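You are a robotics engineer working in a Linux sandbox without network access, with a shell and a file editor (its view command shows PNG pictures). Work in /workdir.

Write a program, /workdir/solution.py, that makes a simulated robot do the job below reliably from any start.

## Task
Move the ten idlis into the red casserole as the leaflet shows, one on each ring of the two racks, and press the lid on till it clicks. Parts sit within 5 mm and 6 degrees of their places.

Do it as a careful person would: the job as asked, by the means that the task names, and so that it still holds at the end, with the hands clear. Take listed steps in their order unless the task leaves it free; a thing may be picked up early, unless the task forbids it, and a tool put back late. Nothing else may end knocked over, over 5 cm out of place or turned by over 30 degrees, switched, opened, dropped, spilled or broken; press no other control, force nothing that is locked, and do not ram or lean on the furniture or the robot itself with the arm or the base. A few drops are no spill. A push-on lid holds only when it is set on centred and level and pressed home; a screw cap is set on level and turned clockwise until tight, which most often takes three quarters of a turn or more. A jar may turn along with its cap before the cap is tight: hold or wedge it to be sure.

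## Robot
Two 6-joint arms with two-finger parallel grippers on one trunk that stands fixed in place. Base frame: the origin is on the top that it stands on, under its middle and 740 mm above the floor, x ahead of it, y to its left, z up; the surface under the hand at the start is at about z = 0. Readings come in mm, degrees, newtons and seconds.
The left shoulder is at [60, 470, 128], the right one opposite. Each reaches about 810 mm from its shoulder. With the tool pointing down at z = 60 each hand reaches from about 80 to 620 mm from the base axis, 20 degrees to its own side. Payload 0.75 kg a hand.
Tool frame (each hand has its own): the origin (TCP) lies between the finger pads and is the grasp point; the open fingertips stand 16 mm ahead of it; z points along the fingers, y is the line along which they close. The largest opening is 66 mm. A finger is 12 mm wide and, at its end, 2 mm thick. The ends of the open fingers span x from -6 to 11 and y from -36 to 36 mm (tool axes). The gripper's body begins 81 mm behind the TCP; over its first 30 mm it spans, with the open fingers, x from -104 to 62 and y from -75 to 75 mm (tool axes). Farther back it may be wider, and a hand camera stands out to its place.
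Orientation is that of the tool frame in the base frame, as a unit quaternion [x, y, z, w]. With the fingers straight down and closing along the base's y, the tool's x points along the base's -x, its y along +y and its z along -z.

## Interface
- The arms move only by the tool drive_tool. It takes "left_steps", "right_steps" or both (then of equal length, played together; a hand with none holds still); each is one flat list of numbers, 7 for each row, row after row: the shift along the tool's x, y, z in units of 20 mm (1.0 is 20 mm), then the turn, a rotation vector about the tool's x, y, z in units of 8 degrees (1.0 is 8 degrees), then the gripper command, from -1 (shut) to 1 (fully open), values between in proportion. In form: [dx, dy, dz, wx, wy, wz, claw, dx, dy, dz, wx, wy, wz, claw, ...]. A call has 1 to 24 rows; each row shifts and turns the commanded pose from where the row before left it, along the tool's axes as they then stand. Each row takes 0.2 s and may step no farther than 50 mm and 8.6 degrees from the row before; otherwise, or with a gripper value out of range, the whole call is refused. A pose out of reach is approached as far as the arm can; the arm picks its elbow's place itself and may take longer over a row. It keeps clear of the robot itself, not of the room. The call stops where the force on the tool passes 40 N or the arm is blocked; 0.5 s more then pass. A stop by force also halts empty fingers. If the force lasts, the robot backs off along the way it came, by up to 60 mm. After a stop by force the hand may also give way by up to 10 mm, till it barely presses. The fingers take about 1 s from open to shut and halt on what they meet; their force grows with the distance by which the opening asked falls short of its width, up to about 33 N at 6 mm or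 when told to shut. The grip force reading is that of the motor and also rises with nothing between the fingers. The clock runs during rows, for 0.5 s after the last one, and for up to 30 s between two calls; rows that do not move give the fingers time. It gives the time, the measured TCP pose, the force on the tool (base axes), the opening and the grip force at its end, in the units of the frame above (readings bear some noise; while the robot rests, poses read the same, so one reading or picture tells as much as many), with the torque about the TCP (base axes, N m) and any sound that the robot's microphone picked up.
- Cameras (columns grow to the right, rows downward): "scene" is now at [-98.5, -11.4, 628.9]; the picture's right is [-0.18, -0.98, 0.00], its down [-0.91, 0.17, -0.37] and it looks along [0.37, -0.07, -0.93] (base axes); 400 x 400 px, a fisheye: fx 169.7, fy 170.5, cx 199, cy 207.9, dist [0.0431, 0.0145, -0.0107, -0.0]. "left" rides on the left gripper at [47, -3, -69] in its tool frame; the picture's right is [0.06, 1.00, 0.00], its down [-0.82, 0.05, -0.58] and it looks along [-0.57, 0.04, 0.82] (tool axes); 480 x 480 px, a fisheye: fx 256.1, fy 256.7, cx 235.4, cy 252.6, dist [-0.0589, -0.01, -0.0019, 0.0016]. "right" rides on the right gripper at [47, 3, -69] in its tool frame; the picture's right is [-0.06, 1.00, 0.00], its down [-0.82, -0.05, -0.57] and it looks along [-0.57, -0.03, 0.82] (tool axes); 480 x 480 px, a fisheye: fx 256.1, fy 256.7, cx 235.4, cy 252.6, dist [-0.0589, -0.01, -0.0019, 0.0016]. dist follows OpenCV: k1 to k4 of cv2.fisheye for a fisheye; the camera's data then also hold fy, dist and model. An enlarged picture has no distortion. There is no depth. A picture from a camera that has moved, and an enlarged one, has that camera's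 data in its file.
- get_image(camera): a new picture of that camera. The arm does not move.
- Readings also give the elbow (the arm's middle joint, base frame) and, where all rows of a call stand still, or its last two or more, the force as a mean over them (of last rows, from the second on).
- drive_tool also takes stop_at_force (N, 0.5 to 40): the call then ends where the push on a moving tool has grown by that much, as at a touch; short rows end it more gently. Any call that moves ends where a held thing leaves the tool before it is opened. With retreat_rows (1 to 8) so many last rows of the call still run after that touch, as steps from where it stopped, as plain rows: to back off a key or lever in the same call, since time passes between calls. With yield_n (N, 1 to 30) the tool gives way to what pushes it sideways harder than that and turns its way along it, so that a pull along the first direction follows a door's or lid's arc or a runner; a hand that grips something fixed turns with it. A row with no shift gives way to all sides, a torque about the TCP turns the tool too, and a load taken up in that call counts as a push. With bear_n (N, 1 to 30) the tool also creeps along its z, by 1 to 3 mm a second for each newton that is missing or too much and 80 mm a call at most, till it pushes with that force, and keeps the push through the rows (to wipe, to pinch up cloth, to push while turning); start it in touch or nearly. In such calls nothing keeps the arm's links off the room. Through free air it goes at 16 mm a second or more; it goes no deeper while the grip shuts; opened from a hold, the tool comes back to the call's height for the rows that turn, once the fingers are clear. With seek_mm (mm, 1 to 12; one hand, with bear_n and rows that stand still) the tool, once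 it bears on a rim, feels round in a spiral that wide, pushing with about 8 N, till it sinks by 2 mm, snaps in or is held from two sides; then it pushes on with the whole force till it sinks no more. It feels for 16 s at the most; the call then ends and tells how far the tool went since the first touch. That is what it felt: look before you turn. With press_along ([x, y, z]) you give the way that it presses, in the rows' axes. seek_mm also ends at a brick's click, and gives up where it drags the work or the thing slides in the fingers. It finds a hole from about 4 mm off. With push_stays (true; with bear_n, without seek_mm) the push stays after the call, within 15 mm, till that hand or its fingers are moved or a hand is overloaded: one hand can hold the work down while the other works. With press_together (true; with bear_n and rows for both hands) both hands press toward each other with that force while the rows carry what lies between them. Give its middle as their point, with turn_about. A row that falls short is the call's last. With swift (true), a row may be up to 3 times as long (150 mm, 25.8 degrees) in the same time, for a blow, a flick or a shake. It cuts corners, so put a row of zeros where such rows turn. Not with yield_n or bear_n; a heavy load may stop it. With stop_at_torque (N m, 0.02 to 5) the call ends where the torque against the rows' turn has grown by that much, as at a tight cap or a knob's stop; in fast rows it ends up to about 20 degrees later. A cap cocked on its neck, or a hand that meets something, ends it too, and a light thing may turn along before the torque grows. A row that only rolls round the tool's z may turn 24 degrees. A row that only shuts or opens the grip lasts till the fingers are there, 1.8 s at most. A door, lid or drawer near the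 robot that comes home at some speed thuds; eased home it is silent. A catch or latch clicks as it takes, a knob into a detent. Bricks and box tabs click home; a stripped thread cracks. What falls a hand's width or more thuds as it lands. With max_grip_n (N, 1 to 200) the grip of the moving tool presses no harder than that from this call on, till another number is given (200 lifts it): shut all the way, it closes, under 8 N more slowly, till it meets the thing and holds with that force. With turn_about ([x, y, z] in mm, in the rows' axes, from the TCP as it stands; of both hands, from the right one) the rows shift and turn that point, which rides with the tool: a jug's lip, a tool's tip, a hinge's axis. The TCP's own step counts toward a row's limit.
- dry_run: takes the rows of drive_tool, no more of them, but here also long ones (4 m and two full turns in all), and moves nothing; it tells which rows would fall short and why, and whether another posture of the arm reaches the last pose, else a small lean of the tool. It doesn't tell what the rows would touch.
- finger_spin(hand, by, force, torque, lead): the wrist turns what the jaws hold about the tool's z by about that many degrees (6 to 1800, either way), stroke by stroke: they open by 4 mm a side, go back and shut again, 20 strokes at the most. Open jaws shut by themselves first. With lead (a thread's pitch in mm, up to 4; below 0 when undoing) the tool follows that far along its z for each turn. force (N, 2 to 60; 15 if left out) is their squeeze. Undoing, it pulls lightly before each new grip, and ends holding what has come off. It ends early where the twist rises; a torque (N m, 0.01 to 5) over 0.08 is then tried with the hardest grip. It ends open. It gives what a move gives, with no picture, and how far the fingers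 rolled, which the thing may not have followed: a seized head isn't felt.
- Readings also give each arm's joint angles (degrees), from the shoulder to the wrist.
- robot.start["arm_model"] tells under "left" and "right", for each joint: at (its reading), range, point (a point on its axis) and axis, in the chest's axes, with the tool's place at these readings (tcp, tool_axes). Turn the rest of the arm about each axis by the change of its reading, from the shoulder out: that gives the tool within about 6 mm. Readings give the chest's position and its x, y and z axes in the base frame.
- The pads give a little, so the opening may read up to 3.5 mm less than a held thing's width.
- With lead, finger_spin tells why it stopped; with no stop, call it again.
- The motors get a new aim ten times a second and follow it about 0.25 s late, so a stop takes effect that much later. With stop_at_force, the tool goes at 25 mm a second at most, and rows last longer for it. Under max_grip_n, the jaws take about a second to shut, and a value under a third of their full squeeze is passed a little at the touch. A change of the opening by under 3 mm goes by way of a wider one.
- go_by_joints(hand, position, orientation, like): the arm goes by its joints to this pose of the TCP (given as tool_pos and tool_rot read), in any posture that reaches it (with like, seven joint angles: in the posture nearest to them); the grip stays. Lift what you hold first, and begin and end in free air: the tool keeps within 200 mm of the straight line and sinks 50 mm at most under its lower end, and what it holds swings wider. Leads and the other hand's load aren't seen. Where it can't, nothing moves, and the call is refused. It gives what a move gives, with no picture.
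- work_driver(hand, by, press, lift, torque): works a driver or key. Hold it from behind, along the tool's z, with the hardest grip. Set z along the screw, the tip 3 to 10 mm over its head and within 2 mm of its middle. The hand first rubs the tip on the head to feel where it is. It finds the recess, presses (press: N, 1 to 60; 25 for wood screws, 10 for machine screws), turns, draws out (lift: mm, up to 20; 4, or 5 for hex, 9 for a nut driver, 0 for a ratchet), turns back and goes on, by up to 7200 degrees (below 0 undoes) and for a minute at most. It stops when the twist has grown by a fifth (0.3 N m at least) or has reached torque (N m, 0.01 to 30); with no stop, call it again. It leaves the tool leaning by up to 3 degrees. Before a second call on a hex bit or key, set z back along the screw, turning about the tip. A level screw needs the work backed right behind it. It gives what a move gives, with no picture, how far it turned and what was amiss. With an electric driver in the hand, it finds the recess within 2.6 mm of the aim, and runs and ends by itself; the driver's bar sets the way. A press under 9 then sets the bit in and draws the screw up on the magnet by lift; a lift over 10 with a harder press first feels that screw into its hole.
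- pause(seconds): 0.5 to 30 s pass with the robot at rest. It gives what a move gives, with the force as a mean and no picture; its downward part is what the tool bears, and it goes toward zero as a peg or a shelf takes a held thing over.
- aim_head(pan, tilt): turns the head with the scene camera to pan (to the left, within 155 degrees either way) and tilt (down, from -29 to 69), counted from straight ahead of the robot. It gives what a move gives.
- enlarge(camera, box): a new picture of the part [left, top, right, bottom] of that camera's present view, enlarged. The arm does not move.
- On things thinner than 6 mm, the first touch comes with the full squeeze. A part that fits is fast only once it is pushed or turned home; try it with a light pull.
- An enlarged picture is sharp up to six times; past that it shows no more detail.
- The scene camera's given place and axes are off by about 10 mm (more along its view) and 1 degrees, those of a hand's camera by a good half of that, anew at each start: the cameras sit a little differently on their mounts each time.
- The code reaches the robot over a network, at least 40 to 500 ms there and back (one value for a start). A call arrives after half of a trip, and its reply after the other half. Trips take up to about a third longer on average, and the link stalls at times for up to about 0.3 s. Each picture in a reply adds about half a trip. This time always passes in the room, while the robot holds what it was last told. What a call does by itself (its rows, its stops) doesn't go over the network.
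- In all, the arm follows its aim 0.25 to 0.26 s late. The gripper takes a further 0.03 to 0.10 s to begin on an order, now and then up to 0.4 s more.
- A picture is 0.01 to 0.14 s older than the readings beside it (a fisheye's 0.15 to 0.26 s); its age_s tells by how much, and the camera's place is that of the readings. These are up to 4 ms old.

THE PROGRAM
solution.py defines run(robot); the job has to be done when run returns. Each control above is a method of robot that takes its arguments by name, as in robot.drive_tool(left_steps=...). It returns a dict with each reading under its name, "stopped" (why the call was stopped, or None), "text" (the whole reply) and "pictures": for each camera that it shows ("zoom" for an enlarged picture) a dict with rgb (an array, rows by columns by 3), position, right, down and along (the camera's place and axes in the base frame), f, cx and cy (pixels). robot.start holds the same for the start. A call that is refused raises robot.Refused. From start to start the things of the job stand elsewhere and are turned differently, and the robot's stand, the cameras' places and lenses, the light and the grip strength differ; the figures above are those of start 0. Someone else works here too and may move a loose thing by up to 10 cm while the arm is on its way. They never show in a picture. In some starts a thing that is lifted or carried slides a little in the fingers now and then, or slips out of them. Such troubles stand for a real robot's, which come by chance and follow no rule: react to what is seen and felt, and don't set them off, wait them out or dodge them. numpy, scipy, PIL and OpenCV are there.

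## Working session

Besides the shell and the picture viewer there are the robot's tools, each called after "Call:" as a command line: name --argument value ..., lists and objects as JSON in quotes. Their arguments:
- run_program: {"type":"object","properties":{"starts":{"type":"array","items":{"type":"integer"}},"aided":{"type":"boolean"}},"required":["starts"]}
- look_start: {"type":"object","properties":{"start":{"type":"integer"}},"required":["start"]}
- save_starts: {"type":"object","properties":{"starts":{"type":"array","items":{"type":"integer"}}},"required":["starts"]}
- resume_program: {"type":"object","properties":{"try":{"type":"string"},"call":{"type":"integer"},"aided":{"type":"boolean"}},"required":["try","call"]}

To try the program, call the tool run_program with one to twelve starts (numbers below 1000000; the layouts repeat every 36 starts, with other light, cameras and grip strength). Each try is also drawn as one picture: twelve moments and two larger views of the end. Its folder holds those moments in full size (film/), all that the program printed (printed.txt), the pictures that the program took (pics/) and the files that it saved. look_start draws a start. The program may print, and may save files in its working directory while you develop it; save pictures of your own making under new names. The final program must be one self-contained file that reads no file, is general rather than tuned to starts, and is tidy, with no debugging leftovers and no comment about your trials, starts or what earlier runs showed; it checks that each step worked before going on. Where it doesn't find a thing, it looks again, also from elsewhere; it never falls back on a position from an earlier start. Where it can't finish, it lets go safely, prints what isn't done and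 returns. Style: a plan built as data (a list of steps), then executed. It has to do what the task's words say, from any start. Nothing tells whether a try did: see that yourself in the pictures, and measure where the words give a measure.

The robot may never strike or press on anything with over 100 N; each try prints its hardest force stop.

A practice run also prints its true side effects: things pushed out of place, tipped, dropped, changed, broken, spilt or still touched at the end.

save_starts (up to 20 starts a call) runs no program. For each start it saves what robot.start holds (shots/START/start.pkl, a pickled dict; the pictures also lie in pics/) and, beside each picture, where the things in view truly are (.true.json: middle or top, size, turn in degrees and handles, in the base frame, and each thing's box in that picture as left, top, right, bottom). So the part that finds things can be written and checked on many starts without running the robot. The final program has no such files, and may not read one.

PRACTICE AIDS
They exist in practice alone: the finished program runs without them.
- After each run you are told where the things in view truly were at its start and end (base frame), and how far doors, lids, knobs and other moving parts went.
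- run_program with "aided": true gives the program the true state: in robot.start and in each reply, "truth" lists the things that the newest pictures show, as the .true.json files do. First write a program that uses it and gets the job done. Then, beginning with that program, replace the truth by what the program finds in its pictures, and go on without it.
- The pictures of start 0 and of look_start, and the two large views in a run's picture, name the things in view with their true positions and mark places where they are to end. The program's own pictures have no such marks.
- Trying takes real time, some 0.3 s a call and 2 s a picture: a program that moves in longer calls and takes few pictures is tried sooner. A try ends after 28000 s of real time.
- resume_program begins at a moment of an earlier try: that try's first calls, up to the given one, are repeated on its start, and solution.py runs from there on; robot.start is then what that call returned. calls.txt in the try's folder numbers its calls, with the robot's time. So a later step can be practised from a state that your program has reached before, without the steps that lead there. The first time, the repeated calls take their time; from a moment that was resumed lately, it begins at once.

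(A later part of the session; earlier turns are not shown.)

```bash
cd /workdir && cat src/view.py
```

```text
# ---------------------------------------------------------------- pictures

class View:
    """A picture with its lens and the camera's pose (right, down, along) in the base frame."""

    def __init__(self, picture, camera=None):
        rgb = np.asarray(picture["rgb"], np.float32)
        self.rgb = rgb * np.float32(200 / max(np.percentile(rgb[..., 0], 98), 120))
        self.clear = np.ones(rgb.shape[:2], np.float32)
        axes = np.array([picture["right"], picture["down"], picture["along"]], float).T
        self.camera, self.reported = camera, frame(picture["position"], Rotation.from_matrix(axes).as_matrix())
        self.pose = camera.true_camera(self.reported, camera.errors) if camera else self.reported
        self.focal = np.array([picture["f"], picture.get("fy", picture["f"])])
        self.middle = np.array([picture["cx"], picture["cy"]])
        self.lens = np.asarray(picture["dist"], float) if "dist" in picture else None

    @property
    def eye(self):
        return self.pose[:3, 3]

    def project(self, points):
        local = (np.asarray(points, float) - self.eye) @ self.pose[:3, :3]
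        if self.lens is None:
            return local[..., :2] / np.maximum(local[..., 2:], 1e-3) * self.focal + self.middle
        aside = np.hypot(local[..., 0], local[..., 1]) + 1e-9
        angle = np.minimum(np.arctan2(aside, local[..., 2]), 1.5)
        square, (k1, k2, k3, k4) = angle**2, self.lens
        bent = angle * (1 + square * (k1 + square * (k2 + square * (k3 + square * k4))))
        return local[..., :2] * (bent / aside)[..., None] * self.focal + self.middle

    def layer(self, tint):
        return self.rgb @ np.float32(tint)

    def read(self, layer, pixels):
        grid = np.float32(pixels if pixels.ndim == 3 else pixels[None]).clip(-9, 9999)
        values = cv2.remap(layer, grid, None, cv2.INTER_LINEAR)
        return values if pixels.ndim == 3 else values[0]

    def shows(self, pixels):
        return self.read(self.clear, pixels) > 0.99

    def hide(self, points):
        """Marks the part of the picture that a convex body with these points covers."""
        cv2.fillConvexPoly(self.clear, cv2.convexHull(self.project(points).round().astype(np.int32)), 0)

    def flat_pixels(self, pose, half, step):
        """Where a square grid in the pose's xy plane lies in the picture (rows along y), and its scale."""
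        scale = np.arange(-half, half + step / 2, step)
        x, y = np.meshgrid(scale, scale)
        return self.project(carry(pose, np.dstack([x, y, np.zeros_like(x)]))), scale


class Marks(NamedTuple):
    """Points of a thing, the pixels where they show, and the direction in which each was measured."""
    points: np.ndarray
    pixels: np.ndarray
    across: np.ndarray

    def misses(self, view, pose):
        return ((view.project(carry(pose, self.points)) - self.pixels) * self.across).sum(axis=1)

    def slopes(self, view, pose):
        """How the misses change as the pose is nudged."""
        points = carry(pose, self.points)
        shifted = view.project(points + 0.1 * np.eye(3)[:, None]) - view.project(points)
        slope = (shifted * self.across).sum(axis=2).T / 0.1
        return np.c_[slope, np.radians(np.cross(points - pose[:3, 3], slope))]


class Fit(NamedTuple):
    """A pose found in a picture; shown and matched are the shares in view and, of that, in agreement."""
    pose: np.ndarray
    marks: Marks
    shown: float
    matched: float


def solve_pose(view, pose, marks, prior, slack, noise):
    """The pose that agrees best with the marks, held near the prior within slack (mm and degrees)."""
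    slopes, stiffness = marks.slopes(view, pose), 1 / np.square(slack)
    first, before, change = marks.misses(view, pose), change_between(prior, pose), np.zeros(6)
    for softness in (4, 2, 1, 1, 1, 1):
        weighted = slopes.T * trust(first + slopes @ change, softness * noise)
        change = -np.linalg.solve(weighted @ slopes + np.diag(stiffness), weighted @ first + stiffness * before)
    return nudged(pose, change)


def find_edges(view, layer, pixels, across, reach):
    """Along each direction, the steepest fall of the layer within reach: its offset and its steepness."""
    step = 0.25
    offsets = np.arange(-reach - 2, reach + 2 + step / 2, step)
    lines = pixels[:, None] + offsets[:, None] * across[:, None]
    fall = -ndimage.gaussian_filter1d(view.read(layer, lines), 0.7 / step, axis=1, order=1) / step
    peak = (fall >= np.roll(fall, 1, 1)) & (fall > np.roll(fall, -1, 1)) & (abs(offsets) <= reach)
    fall = fall * peak * view.shows(lines)
    best = (np.sqrt(np.maximum(fall, 0)) * (1 - 0.5 * (offsets / reach)**2)).argmax(axis=1)
    return offsets[best], fall[np.arange(len(best)), best]


def fit_outline(view, kind, prior, slack, reach=6.0):
    """Follows the outline of a thing from a pose that is right within about reach."""
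    layer, across, pose = view.layer(kind.tint), circle(1, count=72)[:, :2], prior
    slack = np.r_[slack[:5], 0.1]
    scale = view.focal[0] / np.linalg.norm(prior[:3, 3] - view.eye)
    for width in np.maximum(scale * reach * np.array([1, 0.6, 0.3, 0, 0]), 2.0):
        outline = view.project(carry(pose, kind.outline))
        farthest = (outline @ across.T).argmax(axis=0)
        pixels = outline[farthest]
        offset, fall = find_edges(view, layer, pixels, across, width)
        shown = view.shows(pixels + 2 * across) & view.shows(pixels - 2 * across)
        good = shown & (fall > 2.5)
        marks = Marks(kind.outline[farthest][good], (pixels + offset[:, None] * across)[good], across[good])
        if good.sum() < 12:
            return Fit(prior, marks, shown.mean(), 0.0)
        pose = solve_pose(view, pose, marks, prior, slack, max(0.6, width / 4))
    close = abs(marks.misses(view, pose)) < max(0.8, 0.6 * scale)
    return Fit(pose, marks, shown.mean(), close.sum() / shown.sum())


def find_round(view, kind, around, half, count):
    """Up to count poses near another, in its plane, where the picture shows a ring like this kind's outline."""
    radius, height = kind.profile[0]
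    step = max(1.0, half / 250, radius / 60)
    pixels, scale = view.flat_pixels(around @ frame([0, 0, height]), half + radius + 10, step)
    flat = cv2.GaussianBlur(view.read(view.layer(kind.tint), pixels), (0, 0), 1.2)
    shown = cv2.erode(view.shows(pixels).astype(np.float32), np.ones((5, 5)))
    slope = np.dstack([cv2.Sobel(flat, cv2.CV_32F, *order) / 8 for order in ((1, 0), (0, 1))])
    steep = np.linalg.norm(slope, axis=2)
    slope *= (shown / (cv2.dilate(steep, np.ones((3, 3))) + 3))[..., None]
    side = int(1.2 * radius / step) + 2
    spokes = np.dstack(np.mgrid[-side:side + 1, -side:side + 1][::-1]) * step
    length = np.linalg.norm(spokes, axis=2)
    score = 0
    for grown in (0.95, 1.0, 1.05, 1.1):
        band = np.exp(-((length - grown * radius) / step)**2 / 4)
        kernel = (-unit(spokes) * (band / band.sum())[..., None]).astype(np.float32)
        score = np.maximum(score, sum(cv2.filter2D(slope[..., i], -1, kernel[..., i]) for i in range(2)))
    score[np.hypot(*np.meshgrid(scale, scale)) > half] = 0
    size = int(radius / step) | 1
    row, column = np.nonzero((score == cv2.dilate(score, np.ones((size, size)))) & (score > 0.12))
    best = np.argsort(-score[row, column])[:count]
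    return [around @ frame([scale[column[i]], scale[row[i]], 0]) for i in best]


def colours_on(view, pose, points):
    pixels = view.project(carry(pose, points))
    return view.read(view.rgb, pixels)[view.shows(pixels)]


def redness(colours):
    return (colours[:, 0] - colours[:, 1]) / (colours[:, 0] + colours[:, 1] + 16)


# ---------------------------------------------------------------- racks

def find_holes(view, pose, half):
    """Small dark spots in the pose's plane, as points of that plane."""
    step = 0.5
    pixels, scale = view.flat_pixels(pose, half, step)
    grey = np.log(view.read(view.rgb.mean(axis=2), pixels) + 8)
    fine = cv2.GaussianBlur(grey, (0, 0), 0.7 / step)
    around = cv2.morphologyEx(fine, cv2.MORPH_CLOSE, cv2.getStructuringElement(cv2.MORPH_ELLIPSE, (11, 11)))
    bend = cv2.GaussianBlur(grey, (0, 0), 1.1 / step)
    xx, yy, xy = (cv2.Sobel(bend, cv2.CV_32F, *order) for order in ((2, 0), (0, 2), (1, 1)))
    spot = (xx + yy) / 2 - np.hypot((xx - yy) / 2, xy)
    peaks = (spot == cv2.dilate(spot, np.ones((9, 9)))) & (spot > 0.012) & (around - fine > 0.08) & (around > 3.6)
    peaks[[0, -1]] = peaks[:, [0, -1]] = False
    row, column = np.nonzero(peaks)

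    def between(before, after):
        return (after - before) / (2 * (2 * spot[row, column] - before - after) + 1e-9)

    x = scale[column] + step * between(spot[row, column - 1], spot[row, column + 1])
    y = scale[row] + step * between(spot[row - 1, column], spot[row + 1, column])
    return np.c_[x, y, np.zeros_like(x)]


def guess_holes(holes, half, reach):
    """Lays the pattern of five rings over the spots; gives its shift and where each of its holes should be."""
    size = 2 * int(half) + 1
    votes = np.histogram2d(holes[:, 1], holes[:, 0], size, [[-size / 2, size / 2]] * 2)[0].astype(np.float32)
    radius = np.hypot(*np.mgrid[-28:29, -28:29])
    bands = [sum(np.exp(-(radius - r * grow)**2 / 2) for r in (7, 15, 23)) for grow in (0.94, 1.0, 1.06)]
    ring = np.max([cv2.filter2D(votes, -1, (band - 0.45 * (radius < 28)).astype(np.float32)) for band in bands], 0)
    near = cv2.dilate(np.maximum(ring, 0)**2, np.ones((9, 9)))
    allowed = np.hypot(*(np.mgrid[:size, :size] - size // 2)) <= reach
    best = (-1,)
    for yaw in range(-36, 36, 3):
        middles = RINGS @ turn("z", yaw).T
        total = sum(np.roll(near, (-round(y), -round(x)), (0, 1)) for x, y, _ in middles)
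        total = cv2.GaussianBlur(total, (0, 0), 2.5) * allowed
        row, column = np.unravel_index(total.argmax(), total.shape)
        best = max(best, (total[row, column], yaw, column, row))
    _, yaw, column, row = best
    middles = RINGS @ turn("z", yaw).T + [column, row, -RACK_THICKNESS]
    for middle in middles:
        left, top = np.clip(np.round(middle[:2]).astype(int) - 7, 0, size - 15)
        patch = ring[top:top + 15, left:left + 15]
        if patch.max() > 4:
            middle[:2] = np.add([left, top], np.unravel_index(patch.argmax(), patch.shape)[::-1])
    guess = (middles[:, None] + RING_HOLES @ turn("z", yaw).T).reshape(-1, 3) - [size // 2, size // 2, 0]
    return frame([column - size // 2, row - size // 2, 0], turn("z", yaw)), guess


def shift_holes(tree):
    """Slides the pattern a little to where most of its holes have a spot; gives the same as guess_holes."""
    shifts = np.mgrid[-7:7.1:1.0, -7:7.1:1.0, 0:1].reshape(3, -1).T
    guesses = HOLES * [1, 1, 0] + shifts[:, None]
    best = np.exp(-tree.query(guesses, distance_upper_bound=3)[0]**2 / 2).sum(axis=1).argmax()
    return frame(shifts[best]), guesses[best]


def fit_rack(view, prior, slack, reach=0):
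    """A rack's pose from its holes. With reach it is sought that far around and at any turn; else followed."""
    half, face = 100 + reach, prior @ frame([0, 0, RACK_THICKNESS])
    spots = find_holes(view, face, half)
    if len(spots) < 6:
        return Fit(prior, None, 0.0, 0.0)
    tree, pixels = spatial.cKDTree(spots), view.project(carry(face, spots))
    shift, guess = guess_holes(spots, half, reach) if reach else shift_holes(tree)
    pose = anchor = prior @ shift
    for gate, noise in ((3.5, 1.5), (2.5, 0.7), (1.5, 0.4), (1.2, 0.4)):
        distance, nearest = tree.query(guess)
        hit = distance < gate
        if hit.sum() < 6:
            return Fit(prior, None, 0.0, 0.0)
        marks = Marks(np.repeat(HOLES[hit], 2, 0), np.repeat(pixels[nearest[hit]], 2, 0),
                      np.tile(np.eye(2), (hit.sum(), 1)))
        pose = solve_pose(view, pose, marks, anchor, slack, noise)
        rays = (carry(pose, HOLES) - view.eye) @ face[:3, :3]
        eye = (view.eye - face[:3, 3]) @ face[:3, :3]
        guess = eye - rays * eye[2] / rays[:, 2:]
    shown = view.shows(view.project(carry(pose, HOLES)))
    return Fit(pose, marks, shown.mean(), (hit & shown).sum() / max(shown.sum(), 1))


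def bare_rings(fit):
    """The numbers of the rings whose holes a rack's fit has found."""
    points = fit.marks.points[::2] if fit.marks else np.zeros((0, 3))
    return [number for number, ring in enumerate(RINGS) if (np.linalg.norm(points - ring, axis=1) < 30).sum() >= 14]


def follow(view, kind, prior, slack):
    """The pose of a thing that should be within a few mm of the prior, or None if the picture shows otherwise."""
    if kind in RACKS:
        fit = fit_rack(view, prior, slack)
        LOG("   follow", kind.name, round(fit.shown * fit.matched * 150), bare_rings(fit), change_between(prior, fit.pose))
        return fit.pose if bare_rings(fit) else None
    fit = fit_outline(view, kind, prior, slack)
    LOG("   follow", kind.name, round(fit.shown, 2), round(fit.matched, 2), change_between(prior, fit.pose))
    return fit.pose if fit.matched > 0.6 else None
```

```bash
cd /workdir && cat src/hand.py src/sight.py
```

```text
# ---------------------------------------------------------------- moving a hand

JOINT_GRAIN = np.array([0.04, 0.05, 0.06, 0.12, 0.1, 0.3])
FULL_OPENING = 66.0
FINGERTIPS = frame([4, 0, 16])
GUARD_FORCE = 18.0  # a descent ends where it meets this much


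class Lag:
    """How far each joint stays behind its command: a sag, and a friction that opposes the way it last moved."""

    def __init__(self):
        self.mean = np.zeros((6, 3))  # beyond the usual: sag, friction, and what holds only near the last place
        self.doubt = np.tile(np.diag([0.15, 0.08, 0.2])**2, (6, 1, 1))
        self.joints = np.zeros(6)

    def mix(self, joints, ways):
        return np.c_[np.ones(6), ways, np.exp(-abs(joints - self.joints) / 3)]

    def ahead(self, joints, ways):
        reach = UPPER_ARM * np.sin(np.radians(joints[1] + UPPER_ARM_SLANT)) + FOREARM * np.sin(np.radians(joints[1:3].sum()))
        sag = np.array([0, -0.15 - 0.0018 * reach, -0.6, 0, 0, 0])
        friction = np.array([0.12, 0.05 + 0.0016 * reach, 0.45, 0.1, 0.2, 0.16])
        return sag + ways * friction + (self.mix(joints, ways) * self.mean).sum(axis=1)

    def learn(self, joints, ways, lags, told):
        """Takes in the lags found after a move, for the joints that it tells of."""
        miss, fade = lags - self.ahead(joints, ways), self.mix(joints, np.ones(6))
        self.joints, self.mean = joints, self.mean * fade
        self.doubt *= fade[:, :, None] * fade[:, None]
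        self.doubt[:, 2, 2] += 0.2**2 * (1 - fade[:, 2]**2)
        self.doubt += np.diag([0.01, 0.02, 0.05])**2
        mix = self.mix(joints, ways) * told[:, None]
        spread = np.einsum("jab,jb->ja", self.doubt, mix)
        gain = spread / ((spread * mix).sum(axis=1, keepdims=True) + 0.03**2)
        self.mean += gain * miss.clip(-1, 1)[:, None]
        self.doubt -= gain[:, :, None] * spread[:, None]


class Hand:
    """One arm with its camera. Its poses are true ones: the readings, corrected by what the cameras have shown."""
    error_spread = np.array([1.5, 1, 1.5, 3, 2, 2.5, 0.4, 0.4, 0.4])

    def __init__(self, robot, side):
        self.robot, self.side = robot, side
        self.errors = np.zeros(9)   # of the six joints' readings, then of the camera's aim
        self.ways = np.zeros(6)     # the way each joint last moved
        self.lag = Lag()
        self.opening = FULL_OPENING
        self.held = self.hold = None  # the thing in the fingers and its pose in the tool frame
        self.sounds = []
        self.note(robot.start)
        self.command, self.in_step = self.reading, False  # in step: the command is known exactly
        self.mount = self.given_mount = np.linalg.inv(self.reading) @ View(robot.start["pictures"][side]).pose
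        self.rest = frame(SHOULDER[side] * [1, 1, 0] + [240, 0, 240], tool_axes(0))

    def note(self, reply):
        axes = Rotation.from_quat(reply[self.side + "_tool_rot"]).as_matrix()
        self.reading = frame(reply[self.side + "_tool_pos"], axes)
        self.width, self.posture = reply[self.side + "_grip_width"], list(reply[self.side + "_joint angles"])
        if reply.get("heard"):
            self.sounds.append(str(reply["heard"]))

    @property
    def pose(self):
        return pose_for(self.side, joints_for(self.side, self.reading) + self.errors[:6])

    def grips(self, kind):
        return -8 < self.width - kind.grasp_width < 5

    def true_mount(self, errors):
        return nudged(FINGERTIPS, np.r_[0, 0, 0, errors[6:]]) @ np.linalg.inv(FINGERTIPS) @ self.mount

    def true_camera(self, reported, errors):
        joints = joints_for(self.side, reported @ np.linalg.inv(self.given_mount))
        return pose_for(self.side, joints + errors[:6]) @ self.true_mount(errors)

    def look(self):
        view = View(self.robot.get_image(camera=self.side)["pictures"][self.side], self)
        self.place_view(view)
        return view

    def place_view(self, view):
        """Gives a view its true pose and marks what the fingers and the rim of the lens hide in it."""
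        view.pose = self.true_camera(view.reported, self.errors)
        view.tool = view.pose @ np.linalg.inv(self.true_mount(self.errors))
        rows, columns = np.indices(view.clear.shape)
        view.clear = np.float32(np.hypot(columns - view.middle[0], rows - view.middle[1]) < view.focal[0])
        for finger in finger_points(self.width - 1.5):
            view.hide(carry(view.tool, finger))

    def start_afresh(self, reading):
        """Goes by the joints to a pose in free air, so that the command is known exactly again."""
        self.note(self.robot.go_by_joints(hand=self.side, position=reading[:3, 3].tolist(), like=self.posture,
                                          orientation=Rotation.from_matrix(reading[:3, :3]).as_quat().tolist()))
        self.command, self.ways, self.in_step = reading, np.zeros(6), True

    def drive(self, commands, **options):
        """Plays poses, as the motors count them, with the present opening."""
        for first in range(0, len(commands), 24):
            chunk = np.array(commands[first:first + 24])
            before = np.concatenate([[self.command], chunk[:-1]])
            steps = change_between(before, chunk).reshape(-1, 2, 3) @ before[:, :3, :3] / [[20], [8]]
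            rows = np.c_[steps.reshape(-1, 6), np.full(len(chunk), 2 * self.opening / FULL_OPENING - 1)]
            reply = self.robot.drive_tool(**{self.side + "_steps": rows.ravel().tolist()}, **options)
            self.note(reply)
            self.command = chunk[-1]
            if reply["stopped"] or np.linalg.norm(self.command[:3, 3] - self.reading[:3, 3]) > 50:
                self.command, self.in_step = self.reading, False
                raise Trouble(f"the {self.side} arm was held up ({reply['stopped'] or 'it fell short'})")
        return reply

    def move(self, *waypoints, step=35.0, learn=True, **options):
        """Goes through the waypoints, leading each joint by its lag and resting briefly at each."""
        first, joints, commands, run = self.pose, joints_for(self.side, self.reading), [], np.zeros(6)
        for start, end in zip((first, *waypoints), waypoints):
            for aim in joints_for(self.side, sweep(self.side, start, end, step)) - self.errors[:6]:
                ways = np.where(abs(aim - joints) > JOINT_GRAIN, np.sign(aim - joints), self.ways)
                run = np.where(ways == self.ways, run, 0) + ways * (aim - joints)
                joints, self.ways = aim, ways
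                commands.append(pose_for(self.side, aim + self.lag.ahead(aim, ways)))
            commands.append(commands[-1])
        reply = self.drive([*sweep(self.side, self.command, commands[0], 45.0)[:-1], *commands], **options)
        if learn and self.in_step:
            joints = joints_for(self.side, self.reading)
            lags = joints_for(self.side, self.command) - joints
            LAGS.append((self.side, joints, self.ways, run, lags, self.lag.ahead(joints, self.ways), self.held and self.held.name, np.linalg.norm((self.pose - first)[:3, 3])))
            self.lag.learn(joints, self.ways, lags, run > JOINT_GRAIN)
        return reply

    def settle(self, target, aside):
        """Comes down to the target, ready to stop at a touch, and trims the command until the tool rests there."""
        guard = {"stop_at_force": GUARD_FORCE}
        for _ in range(4):
            self.move(target, step=12, **guard)
            guard, miss = {}, (self.pose - target)[:3, 3]
            LOG("   settle", self.side, target[2, 3], miss)
            if np.hypot(*miss[:2]) < aside and abs(miss[2]) < 1.5 * aside:
                return
        if np.hypot(*miss[:2]) > aside + 1.5 or abs(miss[2]) > 1.5 * aside + 2:
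            raise Trouble(f"the {self.side} hand does not come to rest at its place")

    def lower(self, target, stages):
        """Settles at each (height, tolerance) above the target. The last step may touch, so it is not trimmed."""
        for height, aside in stages:
            self.settle(raised(target, height), aside)
        self.move(target, step=4, learn=False, stop_at_force=GUARD_FORCE)
        LOG("   final", self.side, target[2, 3], (self.pose - target)[:3, 3])
        if (self.pose - target)[2, 3] > 5:
            raise Trouble(f"the {self.side} hand does not get down to its place")

    def press(self, force):
        self.in_step = False
        self.drive([self.command] * 12, bear_n=force, press_along=(-self.pose[2, :3]).tolist())

    def set_opening(self, opening, **options):
        self.opening = opening
        self.drive([self.command] * 2, **options)


# ---------------------------------------------------------------- finding things

LEAFLET_WIDTH, LEAFLET_DEPTH, LEAFLET_HEIGHT = 420.0, 193.0, 265.0
TABLE, TABLE_HALF = frame([400, -130, 0]), 820.0
ROUGH = np.array([15, 15, 8, 1.5, 1.5, 20])
LEVEL = np.array([15, 15, 2, 0.3, 0.3, 20])
UPRIGHT = np.array([15, 15, 8, 0.3, 0.3, 20])
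SEATED = np.array([4, 4, 2, 0.4, 0.4, 3])
ASKEW = np.array([15, 15, 15, 10, 10, 20])


class Head:
    """The scene camera. It gives one sharp view of the table, stitched from enlarged parts."""
    PARTS = ([195, 110, 355, 270], [60, 120, 205, 265], [140, 180, 260, 300], [140, 110, 260, 230])
    error_spread = np.array([10, 10, 12, 1, 1, 1])

    def __init__(self, robot):
        self.robot, self.errors, self.whole = robot, np.zeros(6), None

    def aim(self):
        self.robot.aim_head(pan=0, tilt=55)
        self.whole = View(self.robot.get_image(camera="scene")["pictures"]["scene"])

    def true_camera(self, reported, errors):
        return nudged(reported, errors)

    def look_at(self, pose):
        x, y = self.whole.project(pose[:3, 3]).round().astype(int).tolist()
        return View(self.robot.enlarge(camera="scene", box=[x - 70, y - 70, x + 70, y + 70])["pictures"]["zoom"], self)

    def look(self):
        focal, size, middle = 480.0, (1400, 800), np.array([620.0, 400.0])
        rgb, filled = np.zeros(size[::-1] + (3,), np.float32), np.zeros(size[::-1], bool)
        for box in self.PARTS:
            part = self.robot.enlarge(camera="scene", box=box)["pictures"]["zoom"]
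            grow = focal / part["f"]
            warp = np.c_[grow * np.eye(2), middle - grow * np.array([part["cx"], part["cy"]])]
            piece = cv2.warpAffine(np.float32(part["rgb"]), warp, size, flags=cv2.INTER_CUBIC,
                                   borderMode=cv2.BORDER_REPLICATE)
            covered = cv2.warpAffine(np.ones(np.shape(part["rgb"])[:2], np.float32), warp, size) > 0.99
            if (covered & filled).any():
                piece *= rgb[covered & filled].mean(axis=0) / piece[covered & filled].mean(axis=0)
            rgb[covered], filled = piece[covered], filled | covered
        view = View(dict(part, rgb=rgb, f=focal, cx=middle[0], cy=middle[1]), self)
        view.clear = np.float32(filled)
        return view


def knob_kind(view, pose):
    """Tells the racks, by their red or black knobs, from the steamer plates with their grey posts."""
    knob, face = (colours_on(view, pose, circle(radius, z, 24)) for radius, z in ((3, 22), (40, 3)))
    if not len(knob) or not len(face):
        return None
    if np.median(redness(knob)) > 0.2:
        return LARGE_RACK
    return SMALL_RACK if np.median(knob) < 0.4 * np.median(face) else PLATE


def looks_like(view, kind, pose):
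    """Whether the colours within a fitted outline suit the kind."""
    if kind in (*RACKS, PLATE):
        return knob_kind(view, pose) is kind
    inside = colours_on(view, pose, circle(0.6 * kind.radius, kind.profile[0][1], 36))
    if len(inside) < 6:
        return False
    if kind is IDLI:
        return np.median(inside) > 60 and np.median(redness(inside)) < 0.12
    return (np.median(redness(inside)) > 0.2) == (kind is LID)


def find_things(view, kind, around, half, count, slack):
    """Fits of up to count things of a kind within half of a pose, the clearest first."""
    fits = []
    for guess in find_round(view, kind, around, half, count + 5):
        if kind is IDLI or looks_like(view, kind, guess):
            fit = fit_outline(view, kind, guess, slack, reach=4 + kind.radius / 12)
            if (fit.shown > 0.45 and fit.matched > (0.75 if kind is IDLI else 0.5) and looks_like(view, kind, fit.pose)
                    and all(apart(fit.pose, other.pose) > kind.radius for other in fits)):
                fits.append(fit)
    return sorted(fits, key=lambda fit: -fit.matched * np.sqrt(fit.shown))[:count]


def seek_rack(view, kind, around):
    """The pose of a rack that may lie askew and raised near a place on the table, or None."""
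    guesses = [nudged(level(around, height), np.r_[0, 0, 0, lean])
               for height in (10, 35, 60, 85) for lean in (np.zeros(3), *circle(18, count=6))]
    fit = max((fit_rack(view, guess, ASKEW, reach=70) for guess in guesses), key=lambda fit: fit.shown * fit.matched)
    for _ in range(2):
        fit = fit_rack(view, fit.pose, ASKEW)
    return fit.pose if len(bare_rings(fit)) > 1 and knob_kind(view, fit.pose) is kind else None


def stood(view, kind, pose, height):
    """A pose slid along the camera's line of sight until the thing stands upright at a height."""
    sight = carry(pose, [0, 0, kind.profile[0][1]]) - view.eye
    return level(frame(sight * (height - pose[2, 3]) / sight[2]) @ pose, height)


def find_leaflet(view):
    """The pose of the standing leaflet, from where its light front meets the dark table."""
    half, layer = LEAFLET_WIDTH / 2, np.log(cv2.GaussianBlur(view.layer(BRIGHT), (0, 0), 1.0) + 8)
    along, up = np.linspace(-half + 15, half - 15, 24), np.linspace(10, 70, 6)
    edges = np.array([(y, 0) for y in along] + [(y, z) for y in (-half, half) for z in up])
    inward = np.array([(0, 1)] * len(along) + [(y, 0) for y in (1, -1) for _ in up])

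    def front(points):
        y, z = points.T
        return np.c_[(z / LEAFLET_HEIGHT - 1) * LEAFLET_DEPTH / 2, y, z]

    places = np.dstack(np.meshgrid(np.arange(500, 760, 5), np.arange(-380, 120, 5), [0])).reshape(-1, 1, 3)
    best = (0.0, None)
    for yaw in range(-12, 13, 2):
        inner, outer = (view.read(layer, view.project(places + front(edges + 5 * way * inward) @ turn("z", yaw).T))
                        for way in (1, -1))
        score = np.clip(inner - outer, 0, 0.6).mean(axis=1)
        if score.max() > best[0]:
            best = (score.max(), frame(places[score.argmax(), 0], turn("z", yaw)))
    return best[1] if best[0] > 0.25 else None
```

```bash
cd /workdir && cat src/calib.py src/world.py src/plan.py
```

```text
# ---------------------------------------------------------------- calibration

FINGER_EDGES = [((-1, 33, 16), (-10.3, 33, -34), 14), ((0.5, 33, 16), (7.5, 33, 16), 6),
                ((8.75, 35, 16), (15.6, 45.2, -14), 14)]


def find_mount(hand, views):
    """The camera's pose on the gripper, from the edges of the open fingers in the mean of its pictures."""
    points = np.vstack([np.linspace(start, end, count + 1)[1:] for start, end, count in FINGER_EDGES])
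    ahead = points + np.vstack([np.tile(0.1 * unit(np.subtract(end, start)), (count, 1))
                                for start, end, count in FINGER_EDGES])
    points, ahead = (np.vstack([half, half * [1, -1, 1]]) for half in (points, ahead))
    view = copy.copy(views[0])
    view.pose, view.clear = hand.given_mount, np.ones_like(view.clear)
    darkness = -np.sqrt(np.mean([other.rgb.mean(axis=2) for other in views], axis=0).clip(0))
    pixels = view.project(points)
    across = unit(view.project(ahead) - pixels)[:, ::-1] * [1, -1]
    middles = view.project(np.c_[np.full(len(points), 4), 34 * np.sign(points[:, 1]), np.zeros(len(points))])
    across *= np.sign(((pixels - middles) * across).sum(axis=1))[:, None]

    shifts = np.mgrid[-18:19:1.2, -12:13:1.2, -24:25:1.5].reshape(3, -1).T
    tried, blurred = view.project(points + shifts[:, None]), cv2.GaussianBlur(darkness, (0, 0), 1.0)
    fall = view.read(blurred, tried - 2 * across) - view.read(blurred, tried + 2 * across)
    pose = frame(shifts[np.clip(fall, -1, 1.5).mean(axis=1).argmax()])
    for reach in (4.0, 2.5):
        pixels = view.project(carry(pose, points))
        offset, _ = find_edges(view, darkness, pixels, across, reach)
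        marks = Marks(points, pixels + offset[:, None] * across, across)
        pose = solve_pose(view, pose, marks, np.eye(4), np.array([20, 20, 20, 0.3, 0.3, 0.3]), 0.5)
    if np.median(abs(marks.misses(view, pose))) > 1.0:
        raise Trouble(f"the {hand.side} camera does not show the fingertips clearly")
    return frame(FINGERTIPS[:3, 3] - carry(pose, FINGERTIPS[:3, 3])) @ hand.given_mount


def adjust(cameras, sightings, footing):
    """Finds the errors of the arms and cameras, and the things' places, under which all pictures agree.

    A sighting is (view, thing, marks); footing gives the height at which a thing rests and its doubt."""
    things = list(dict.fromkeys(thing for _, thing, _ in sightings))
    sizes = [len(camera.errors) for camera in cameras] + [6] * len(things)
    part = {owner: np.arange(end - size, end) for owner, size, end in zip(cameras + things, sizes, np.cumsum(sizes))}
    for softness in (16, 8, 4, 2, 1, 1):
        off, spread, probes = np.zeros(sum(sizes)), np.ones(sum(sizes)), {}
        for camera in cameras:
            off[part[camera]], spread[part[camera]] = camera.errors, camera.error_spread
        for thing in things:
            height, doubt = footing(thing)
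            off[part[thing]] = change_between(level(thing.pose, height), thing.pose)
            spread[part[thing]] = [50, 50, doubt, 0.1, 0.1, 5 if thing.kind in RACKS else 0.1]
        normal, pull = np.diag(1 / spread**2), off / spread**2
        for view, thing, marks in sightings:
            camera = view.camera
            if view not in probes:
                view.pose = camera.true_camera(view.reported, camera.errors)
                tried = camera.errors + 0.01 * np.eye(len(camera.errors))
                probes[view] = view.pose @ np.linalg.inv([camera.true_camera(view.reported, e) for e in tried])
            misses, slopes = marks.misses(view, thing.pose), marks.slopes(view, thing.pose)
            slopes = np.c_[slopes @ change_between(thing.pose, probes[view] @ thing.pose).T / 0.01, slopes]
            weighted = slopes.T * trust(misses, 0.6 * softness) * softness**2 * 12 / len(misses)
            both = np.r_[part[camera], part[thing]]
            normal[np.ix_(both, both)] += weighted @ slopes
            pull[both] += weighted @ misses
        step = -np.linalg.solve(normal, pull)
        for camera in cameras:
            camera.errors = camera.errors + step[part[camera]]
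        for thing in things:
            thing.pose = nudged(thing.pose, step[part[thing]])


# ---------------------------------------------------------------- what is where

ON_RING = 3.5  # how far from a ring's middle an idli may be seen and still count as on it


class World:
    """The robot and all that it knows of the things on the table. A thing in a hand is not among them."""

    def __init__(self, robot):
        self.head = Head(robot)
        self.hands = [Hand(robot, side) for side in SHOULDER]
        self.things, self.leaflet = [], None
        self.low, self.high = np.array([130.0, -500.0]), np.array([700.0, 520.0])  # the table, as far as it is known
        self.casserole_in_head = None  # where the head camera last saw it
        self.calibrated = False

    def every(self, *kinds):
        return [thing for thing in self.things if thing.kind in kinds]

    def the(self, kind):
        if not self.every(kind):
            raise Trouble(f"the {kind.name} is not to be seen")
        return self.every(kind)[0]

    def inside(self, thing):
        """Whether a thing lies in or on the casserole."""
        return thing.kind is not CASSEROLE and any(apart(thing.pose, pot.pose) < 113 for pot in self.every(CASSEROLE))

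    def outside(self, *kinds):
        return [thing for thing in self.every(*kinds) if not self.inside(thing)]

    def racks_inside(self):
        return sorted(filter(self.inside, self.every(*RACKS)), key=lambda rack: rack.pose[2, 3])

    def seat(self, kind):
        return level(self.the(CASSEROLE).pose, self.the(CASSEROLE).pose[2, 3] + SEAT_HEIGHT[kind])

    def load_of(self, rack):
        """The idlis that lie on a rack, on its rings or not."""
        return [idli for idli in self.every(IDLI)
                if apart(idli.pose, rack.pose) < 100 and -5 < (idli.pose - rack.pose)[2, 3] < 36]

    def off_ring(self, idli, rack):
        x, y, z = (carry(rack.pose, RINGS) - idli.pose[:3, 3]).T
        return max(np.hypot(x, y).min(), abs(z).min() - 2)

    # ---- what the plan's steps are to bring about

    def is_calibrated(self):
        return self.calibrated

    def is_seated(self, kind):
        return any(apart(thing.pose, self.seat(kind)) < 6 and abs(thing.pose - self.seat(kind))[2, 3] < 6
                   and tilt_of(thing.pose) < 3 for thing in filter(self.inside, self.every(kind)))

    def bears(self, kind, count):
        return sum(self.off_ring(idli, rack) < ON_RING
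                   for rack in self.every(kind) for idli in self.load_of(rack)) >= count

    def has_clicked(self):
        return any("snap" in sound or "click" in sound for hand in self.hands for sound in hand.sounds)

    # ---- taking in pictures

    def footing(self, thing):
        """The height at which a thing is likely to rest, and how far that is in doubt."""
        if thing.kind is IDLI and self.inside(thing) and self.racks_inside():
            return self.racks_inside()[-1].pose[2, 3] + RACK_THICKNESS, 0.4
        gap = min([apart(thing.pose, plate.pose) for plate in self.every(PLATE)], default=np.inf)
        if thing.kind is not IDLI or gap > 125:
            return 0.0, 0.4
        return (5.0, 1.0) if gap < 85 else (2.0, 3.0)

    def rested(self, view, thing):
        """A pose from a hand's view, drawn toward the thing's footing unless it clearly rests at another height."""
        height, doubt = self.footing(thing)
        off = thing.pose[2, 3] - height
        return stood(view, thing.kind, thing.pose, height + off * (1 if abs(off) > 5 or doubt > 2 else 0.4))

    def relocate(self, thing, pose):
        """Notes a thing's new pose; whatever lies in or on it goes along."""
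        load = self.load_of(thing) if thing.kind in RACKS else []
        if thing.kind is CASSEROLE:
            load = list(filter(self.inside, self.things))
        change = pose @ np.linalg.inv(thing.pose)
        for moved in (thing, *load):
            moved.pose = change @ moved.pose

    def is_mirage(self, thing):
        """Whether what looks like an idli is a knob, a rack's ring or a picture on the leaflet."""
        if thing.kind is not IDLI:
            return False
        x, y, _ = carry(np.linalg.inv(self.leaflet), thing.pose[:3, 3]) if self.leaflet is not None else (0, np.inf, 0)
        return (x > -LEAFLET_DEPTH / 2 and abs(y) < LEAFLET_WIDTH / 2
                or any(apart(thing.pose, other.pose) < other.kind.radius for other in self.outside(LID, *RACKS)))

    def survey(self, view):
        """Takes the things outside the casserole from the head's view. Those that it cannot see are remembered."""
        leaflet = find_leaflet(view)
        self.leaflet = self.leaflet if leaflet is None else leaflet
        for kind, total in COUNTS.items():
            known = self.outside(kind)
            held = [hand for hand in self.hands if hand.held and hand.held.kind is kind]
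            count = max(total - len(held) - len(self.every(kind)) + len(known), 0)
            fits = find_things(view, kind, TABLE, TABLE_HALF, count + 2, LEVEL if self.calibrated else ROUGH)
            found = [Thing(kind, stood(view, kind, fit.pose, self.footing(Thing(kind, fit.pose))[0])) for fit in fits]
            found = [thing for thing in found if not self.inside(thing) and not self.is_mirage(thing)]
            if kind is CASSEROLE and found:
                self.casserole_in_head = found[0].pose
                for thing in known:
                    self.relocate(thing, found[0].pose)
            unseen = [old for old in known if all(apart(old.pose, thing.pose) > kind.radius for thing in found)]
            self.things = [thing for thing in self.things if thing not in known] + (found + unseen)[:count]
        places = [thing.pose[:2, 3] for thing in self.things]
        self.low[1], self.high = np.min([self.low, *places], axis=0)[1], np.max([self.high, *places], axis=0)
        LOG("survey", dict(Counter(thing.name for thing in self.things)), len(found), len(unseen))

    def take_in(self, view, kind, around, half):
        """Notes the things of a kind that a hand's view shows near a place, and gives them."""
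        seen = []
        for fit in find_things(view, kind, around, half, min(COUNTS[kind], 6), UPRIGHT):
            thing = Thing(kind, fit.pose)
            thing.pose = self.rested(view, thing)
            LOG("   saw", kind.name, round(fit.shown, 2), round(fit.matched, 2), fit.pose[:3, 3], OFF(self.head.robot, kind, thing.pose))
            if kind is IDLI and (self.is_mirage(thing) or self.inside(thing) != self.inside(Thing(kind, around))
                                 or fit.shown < 0.8 and apart(thing.pose, around) > 30):
                continue
            known = [old for old in self.every(kind) if old not in seen
                     and (COUNTS[kind] == 1 or np.linalg.norm((old.pose - thing.pose)[:3, 3]) < kind.radius + 4)]
            if known:
                self.relocate(known[0], thing.pose)
            else:
                self.things.append(thing)
            seen.append(known[0] if known else thing)
        return seen

    def locate(self, view, thing):
        """Corrects a thing's pose by a hand's view of its place. If it is not there, it is forgotten."""
        if thing.kind in RACKS:
            fit = fit_rack(view, thing.pose, ASKEW, reach=30)
            pose = fit.pose if len(bare_rings(fit)) > 2 else seek_rack(view, thing.kind, thing.pose)
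            LOG("   rack", round(fit.shown * fit.matched * 150), bare_rings(fit), fit.pose[:3, 3], tilt_of(fit.pose), OFF(self.head.robot, thing.kind, fit.pose))
            if pose is not None:
                return self.relocate(thing, pose)
        elif thing in self.take_in(view, thing.kind, thing.pose, 110):
            return
        if thing.kind is not CASSEROLE:
            self.things.remove(thing)
        raise Trouble(f"the {thing.name} is not where it was")

    def look_into(self, view):
        """Notes the casserole's place, and the lid or else the top rack and its idlis, from a view from above."""
        if not self.outside(LID) and self.take_in(view, LID, self.seat(LID), 110):
            return
        self.things = [thing for thing in self.things if thing.kind is not LID or not self.inside(thing)]
        self.locate(view, self.the(CASSEROLE))
        for kind in RACKS:
            pose = None if self.every(kind) else seek_rack(view, kind, self.the(CASSEROLE).pose)
            if pose is not None:
                self.things.append(Thing(kind, pose))
        for rack in self.racks_inside()[-1:]:
            if self.is_seated(rack.kind):
                self.look_over_rack(view, rack)

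    def look_over_rack(self, view, rack):
        fits = [fit_rack(view, rack.pose, SEATED, reach) for reach in (0, 6)]
        fit = max(fits, key=lambda fit: fit.matched)
        if bare_rings(fit):
            self.relocate(rack, fit.pose)
        covered = np.delete(carry(rack.pose, RINGS), bare_rings(fit), axis=0)
        seen = self.take_in(view, IDLI, raised(rack.pose, RACK_THICKNESS), 90)
        for idli in self.load_of(rack):
            hidden = (np.linalg.norm(covered - idli.pose[:3, 3], axis=1) < 10).any()
            if idli not in seen and (not hidden or any(apart(idli.pose, other.pose) < 45 for other in seen)):
                self.things.remove(idli)
        if not bare_rings(fit) and len(seen) == len(RINGS):
            places = carry(np.linalg.inv(rack.pose), [idli.pose[:3, 3] for idli in seen])
            middle = np.clip(places.mean(axis=0), -2, 2) * [1, 1, 0]
            yaw = np.angle((unit(places[:, :2] - middle[:2]) @ [1, 1j])**5 @ np.ones(len(seen)), deg=True) / 5
            LOG("   pentagon", middle, yaw)
            rack.pose = rack.pose @ frame(middle, turn("z", yaw))
        LOG("tier", rack.name, round(fit.shown * fit.matched * 150), bare_rings(fit), len(seen), np.array([self.off_ring(idli, rack) for idli in self.load_of(rack)]))

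    def casserole_moved(self):
        """Whether the head camera shows the casserole at another place than it last did."""
        before, view = self.casserole_in_head, self.head.look_at(raised(self.casserole_in_head, 60))
        fit = fit_outline(view, CASSEROLE, before, SEATED * [1, 1, 0.2, 0.2, 0.2, 1], reach=4)
        LOG("   glance", round(fit.matched, 2), apart(fit.pose, before))
        if fit.matched > 0.35 and apart(fit.pose, before) < 3:
            return False
        return any(apart(stood(view, CASSEROLE, fit.pose, 0), before) > 6
                   for fit in find_things(view, CASSEROLE, before, 130, 1, LEVEL))

    # ---- calibration

    def sightings(self, view, things, doubt, turned):
        """The marks of those things that are near a camera, each sought within doubt of its place."""
        found, by_hand = [], view.camera is not self.head
        for thing in things:
            if by_hand and apart(thing.pose, view.pose) > (200 if doubt > 30 else 330):
                continue
            if by_hand and thing.kind in RACKS:
                fit = fit_rack(view, thing.pose, ROUGH * [2, 2, 2, 4, 4, 1], reach=doubt)
                if fit.shown * fit.matched > 0.4:
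                    if thing not in turned:
                        turned.add(thing)
                        thing.pose = frame(thing.pose[:3, 3], turn("z", heading_of(fit.pose)))
                    fifths = round((heading_of(fit.pose) - heading_of(thing.pose)) / 72)
                    found.append((view, thing, fit.marks._replace(points=fit.marks.points @ turn("z", 72 * fifths).T)))
            else:
                found += [(view, thing, fit.marks)
                          for fit in find_things(view, thing.kind, thing.pose, doubt, 1, ROUGH * [1, 1, 2, 2, 2, 1])]
        return found

    def calibrate(self, overview, views):
        """Works out how the arms' readings and the cameras are off, from views of things that have not moved."""
        before = [copy.copy(thing) for thing in self.things]
        self.things = []
        self.survey(overview)
        steady = [thing for thing in self.every(IDLI, CASSEROLE, LID, *RACKS)
                  if any(old.kind is thing.kind and apart(old.pose, thing.pose) < 4 for old in before)]
        for hand in self.hands:
            own = [view for view in views if view.camera is hand]
            if len(own) < 3:
                raise Trouble(f"the {hand.side} hand has too few things to look at")
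            hand.mount = find_mount(hand, own)
        turned = set()
        for doubt in (48, 20, 10):
            for view in views:
                view.camera.place_view(view)
            sightings = [seen for view in (*views, overview) for seen in self.sightings(view, steady, doubt, turned)]
            adjust([self.head, *self.hands], sightings, self.footing)
        for hand in self.hands:
            misses = [np.median(abs(marks.misses(view, thing.pose)))
                      for view, thing, marks in sightings if view.camera is hand]
            LOG("calib", hand.side, len(steady), len(misses), np.median(misses), np.max(misses), hand.errors)
            if len(misses) < 4 or np.median(misses) > 1.0:
                raise Trouble(f"the {hand.side} camera's pictures do not agree")
        overview.pose = self.head.true_camera(overview.reported, self.head.errors)
        self.things, self.calibrated = [], True
        self.survey(overview)


# ---------------------------------------------------------------- keeping clear

def box_points(xs, ys, zs):
    grid = [np.linspace(low, high, 2 + int((high - low) / 22)) for low, high in (xs, ys, zs)]
    points = np.stack(np.meshgrid(*grid), axis=-1).reshape(-1, 3)
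    on_faces = np.isclose(points, [xs[0], ys[0], zs[0]]) | np.isclose(points, [xs[1], ys[1], zs[1]])
    return points[on_faces.sum(axis=1) >= 2]


GRIPPER_BODY = np.vstack([box_points((40, 64), (-12, 12), (-100, -58)), box_points((-30, 30), (-75, 75), (-111, -81)),
                          box_points((-104, -35), (-24, 24), (-140, -81)),
                          *[circle(45, z, 10) for z in (-140, -175, -210, -245)]])
ROBOT_SOLIDS = [(0, 0, 0, 52, 0, 700)] + [(x, y, 0, radius, 0, top) for x, y, _ in SHOULDER.values()
                                          for radius, top in ((105, 25), (55, 190))]
JOINT_LOW, JOINT_HIGH = np.array([-122, -100, 32, -152, 12, -174]), np.array([122, 69, 170, 152, 125, 174])
JOINT_SPARE = np.array([2, 1.5, 6, 3, 2, 4])  # kept free when a pose is chosen, as the hand never gets there exactly


def within_reach(hand, poses, spare=0):
    joints = joints_for(hand.side, poses) - hand.errors[:6]
    spans = np.linalg.norm(poses[..., :2, 3] - SHOULDER[hand.side][:2], axis=-1)
    return ((joints > JOINT_LOW + spare) & (joints < JOINT_HIGH - spare)).all(axis=-1) & (spans > 150)


def gaps(world, poses, points, leave_out=None, within=60):
    """For each pose, how near the points that ride on it come to each obstacle; one column an obstacle."""
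    x, y, z = np.moveaxis(np.float32(poses[:, :3, :3] @ points.T + poses[:, :3, 3:]), 1, 0)
    solids = ROBOT_SOLIDS + [(*thing.pose[:2, 3], inner, outer, thing.pose[2, 3] + bottom, thing.pose[2, 3] + top)
                             for thing in world.things if thing is not leave_out
                             for inner, outer, bottom, top in thing.kind.solids]
    found = [z.min(axis=1) + 6, world.high[0] + 62 - x.max(axis=1), world.high[1] + 110 - y.max(axis=1)]
    west, east, south, north, lowest = x.min(), x.max(), y.min(), y.max(), z.min()
    for middle_x, middle_y, inner, outer, bottom, top in np.float32(solids):
        if max(west - middle_x, middle_x - east, south - middle_y, middle_y - north, lowest - top + outer) > outer + within:
            continue
        radius = np.hypot(x - middle_x, y - middle_y)
        aside = np.maximum(radius - outer, inner - radius) if inner else radius - outer
        above = np.maximum(z - top, bottom - z)
        outside = np.hypot(np.maximum(aside, 0), np.maximum(above, 0))
        found.append((outside + np.minimum(np.maximum(aside, above), 0)).min(axis=1))
    if world.leaflet is not None:
        x, y, z = np.moveaxis(abs(carry(np.linalg.inv(world.leaflet), np.dstack([x, y, z]))), 2, 0)
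        slant = unit(np.array([LEAFLET_HEIGHT, LEAFLET_DEPTH / 2]))
        front, side = slant[0] * x + slant[1] * (z - LEAFLET_HEIGHT), y - LEAFLET_WIDTH / 2
        found.append(np.maximum(front, side).min(axis=1) - 4)
    return np.transpose(found)


def hand_points(opening):
    return np.vstack([GRIPPER_BODY, *finger_points(opening)])


def best_pose(world, hand, poses, costs, heights=(0,), leave_out=None, least_gap=1.5):
    """The cheapest and roomiest of the tool poses that the open hand can take at all these heights above it."""
    poses, costs = poses.reshape(-1, 4, 4), np.broadcast_to(costs, poses.shape[:-2]).ravel()
    stack = np.array([raised(poses, height) for height in heights])
    reached = within_reach(hand, stack, JOINT_SPARE).all(axis=0)
    if not reached.any():
        return None
    room = gaps(world, stack[:, reached].reshape(-1, 4, 4), hand_points(FULL_OPENING), leave_out)
    room = room.reshape(len(heights), reached.sum(), -1).min(axis=0)
    stretch = np.maximum(55 - joints_for(hand.side, poses[reached])[:, 2], 0)
    costs = costs[reached] + stretch / 25 + 3 * np.exp((max(least_gap, 1.5) - room.clip(-9)) / 4).sum(axis=1)
    costs[room.min(axis=1) < least_gap] = np.inf
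    return poses[reached][costs.argmin()] if np.isfinite(costs.min()) else None


def passes_over(world, poses, points):
    """Whether the points stay above anything that someone may have slid into their way."""
    x, y, z = np.moveaxis(poses[:, :3, :3] @ points.T + poses[:, :3, 3:], 1, 0)
    return z.min() > 60 and all((z[np.hypot(x - pot.pose[0, 3], y - pot.pose[1, 3]) < 235] > 105).all()
                                for pot in world.every(CASSEROLE))


def toward_shoulder(hand, pose, distances):
    return frame(np.outer(distances, np.r_[unit(SHOULDER[hand.side][:2] - pose[:2, 3]), 0])) @ pose


def way_up(hand, pose, height):
    """Waypoints straight up to a height. Where the arm is too short for that, it draws in for the last part."""
    climb = frame(np.outer(np.linspace(0, max(height - pose[2, 3], 0), 12), [0, 0, 1])) @ pose
    reached = within_reach(hand, climb)
    if reached[-1] or height <= pose[2, 3]:
        return [climb[-1]]
    drawn = toward_shoulder(hand, climb[-1], np.arange(5, 100, 10))
    return [climb[max(reached.argmin() - 1, 0)], drawn[within_reach(hand, drawn).argmax()]]


def trace(hand, corners):
    return np.concatenate([corners[:1], *(sweep(hand.side, a, b, 20.0) for a, b in zip(corners, corners[1:]))])


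def route(world, hand, target):
    """Waypoints of the lowest clear way for the hand and its load: up, and across to the target or above it."""
    start, points = hand.pose, hand_points(hand.width)
    if hand.held:
        points = np.vstack([points, carry(hand.hold, hand.held.kind.hull)])
    for margin, wary in ((20, apart(start, target) > 30), (20, False), (10, False), (4, False)):
        for height in range(40, 260, 15):
            up, down = way_up(hand, start, height), way_up(hand, target, height)[::-1]
            across = trace(hand, [up[-1], down[0]])
            if wary and not passes_over(world, across, points):
                continue
            detours = [detour for pose in across[[len(across) // 2, 0, -1]] for detour in
                       (*toward_shoulder(hand, pose, (80, 190)), *(frame([[70, 0, 0], [-90, 0, 0]]) @ pose))]
            for via in ([], *([detour] for detour in detours)):
                corners = [*up, *via, *down]
                path = trace(hand, corners)
                if not within_reach(hand, path[1:]).all():
                    continue
                clear = gaps(world, path, points).min(axis=1)
                near_ends = [clear[i] - 1 + 0.2 * np.linalg.norm(path[:, :3, 3] - path[i, :3, 3], axis=1) for i in (0, -1)]
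                if (clear >= np.clip(np.min(near_ends, axis=0), -3, margin)).all():
                    return corners if height > start[2, 3] else corners[1:]
    raise Trouble(f"the {hand.side} hand finds no clear way")
```

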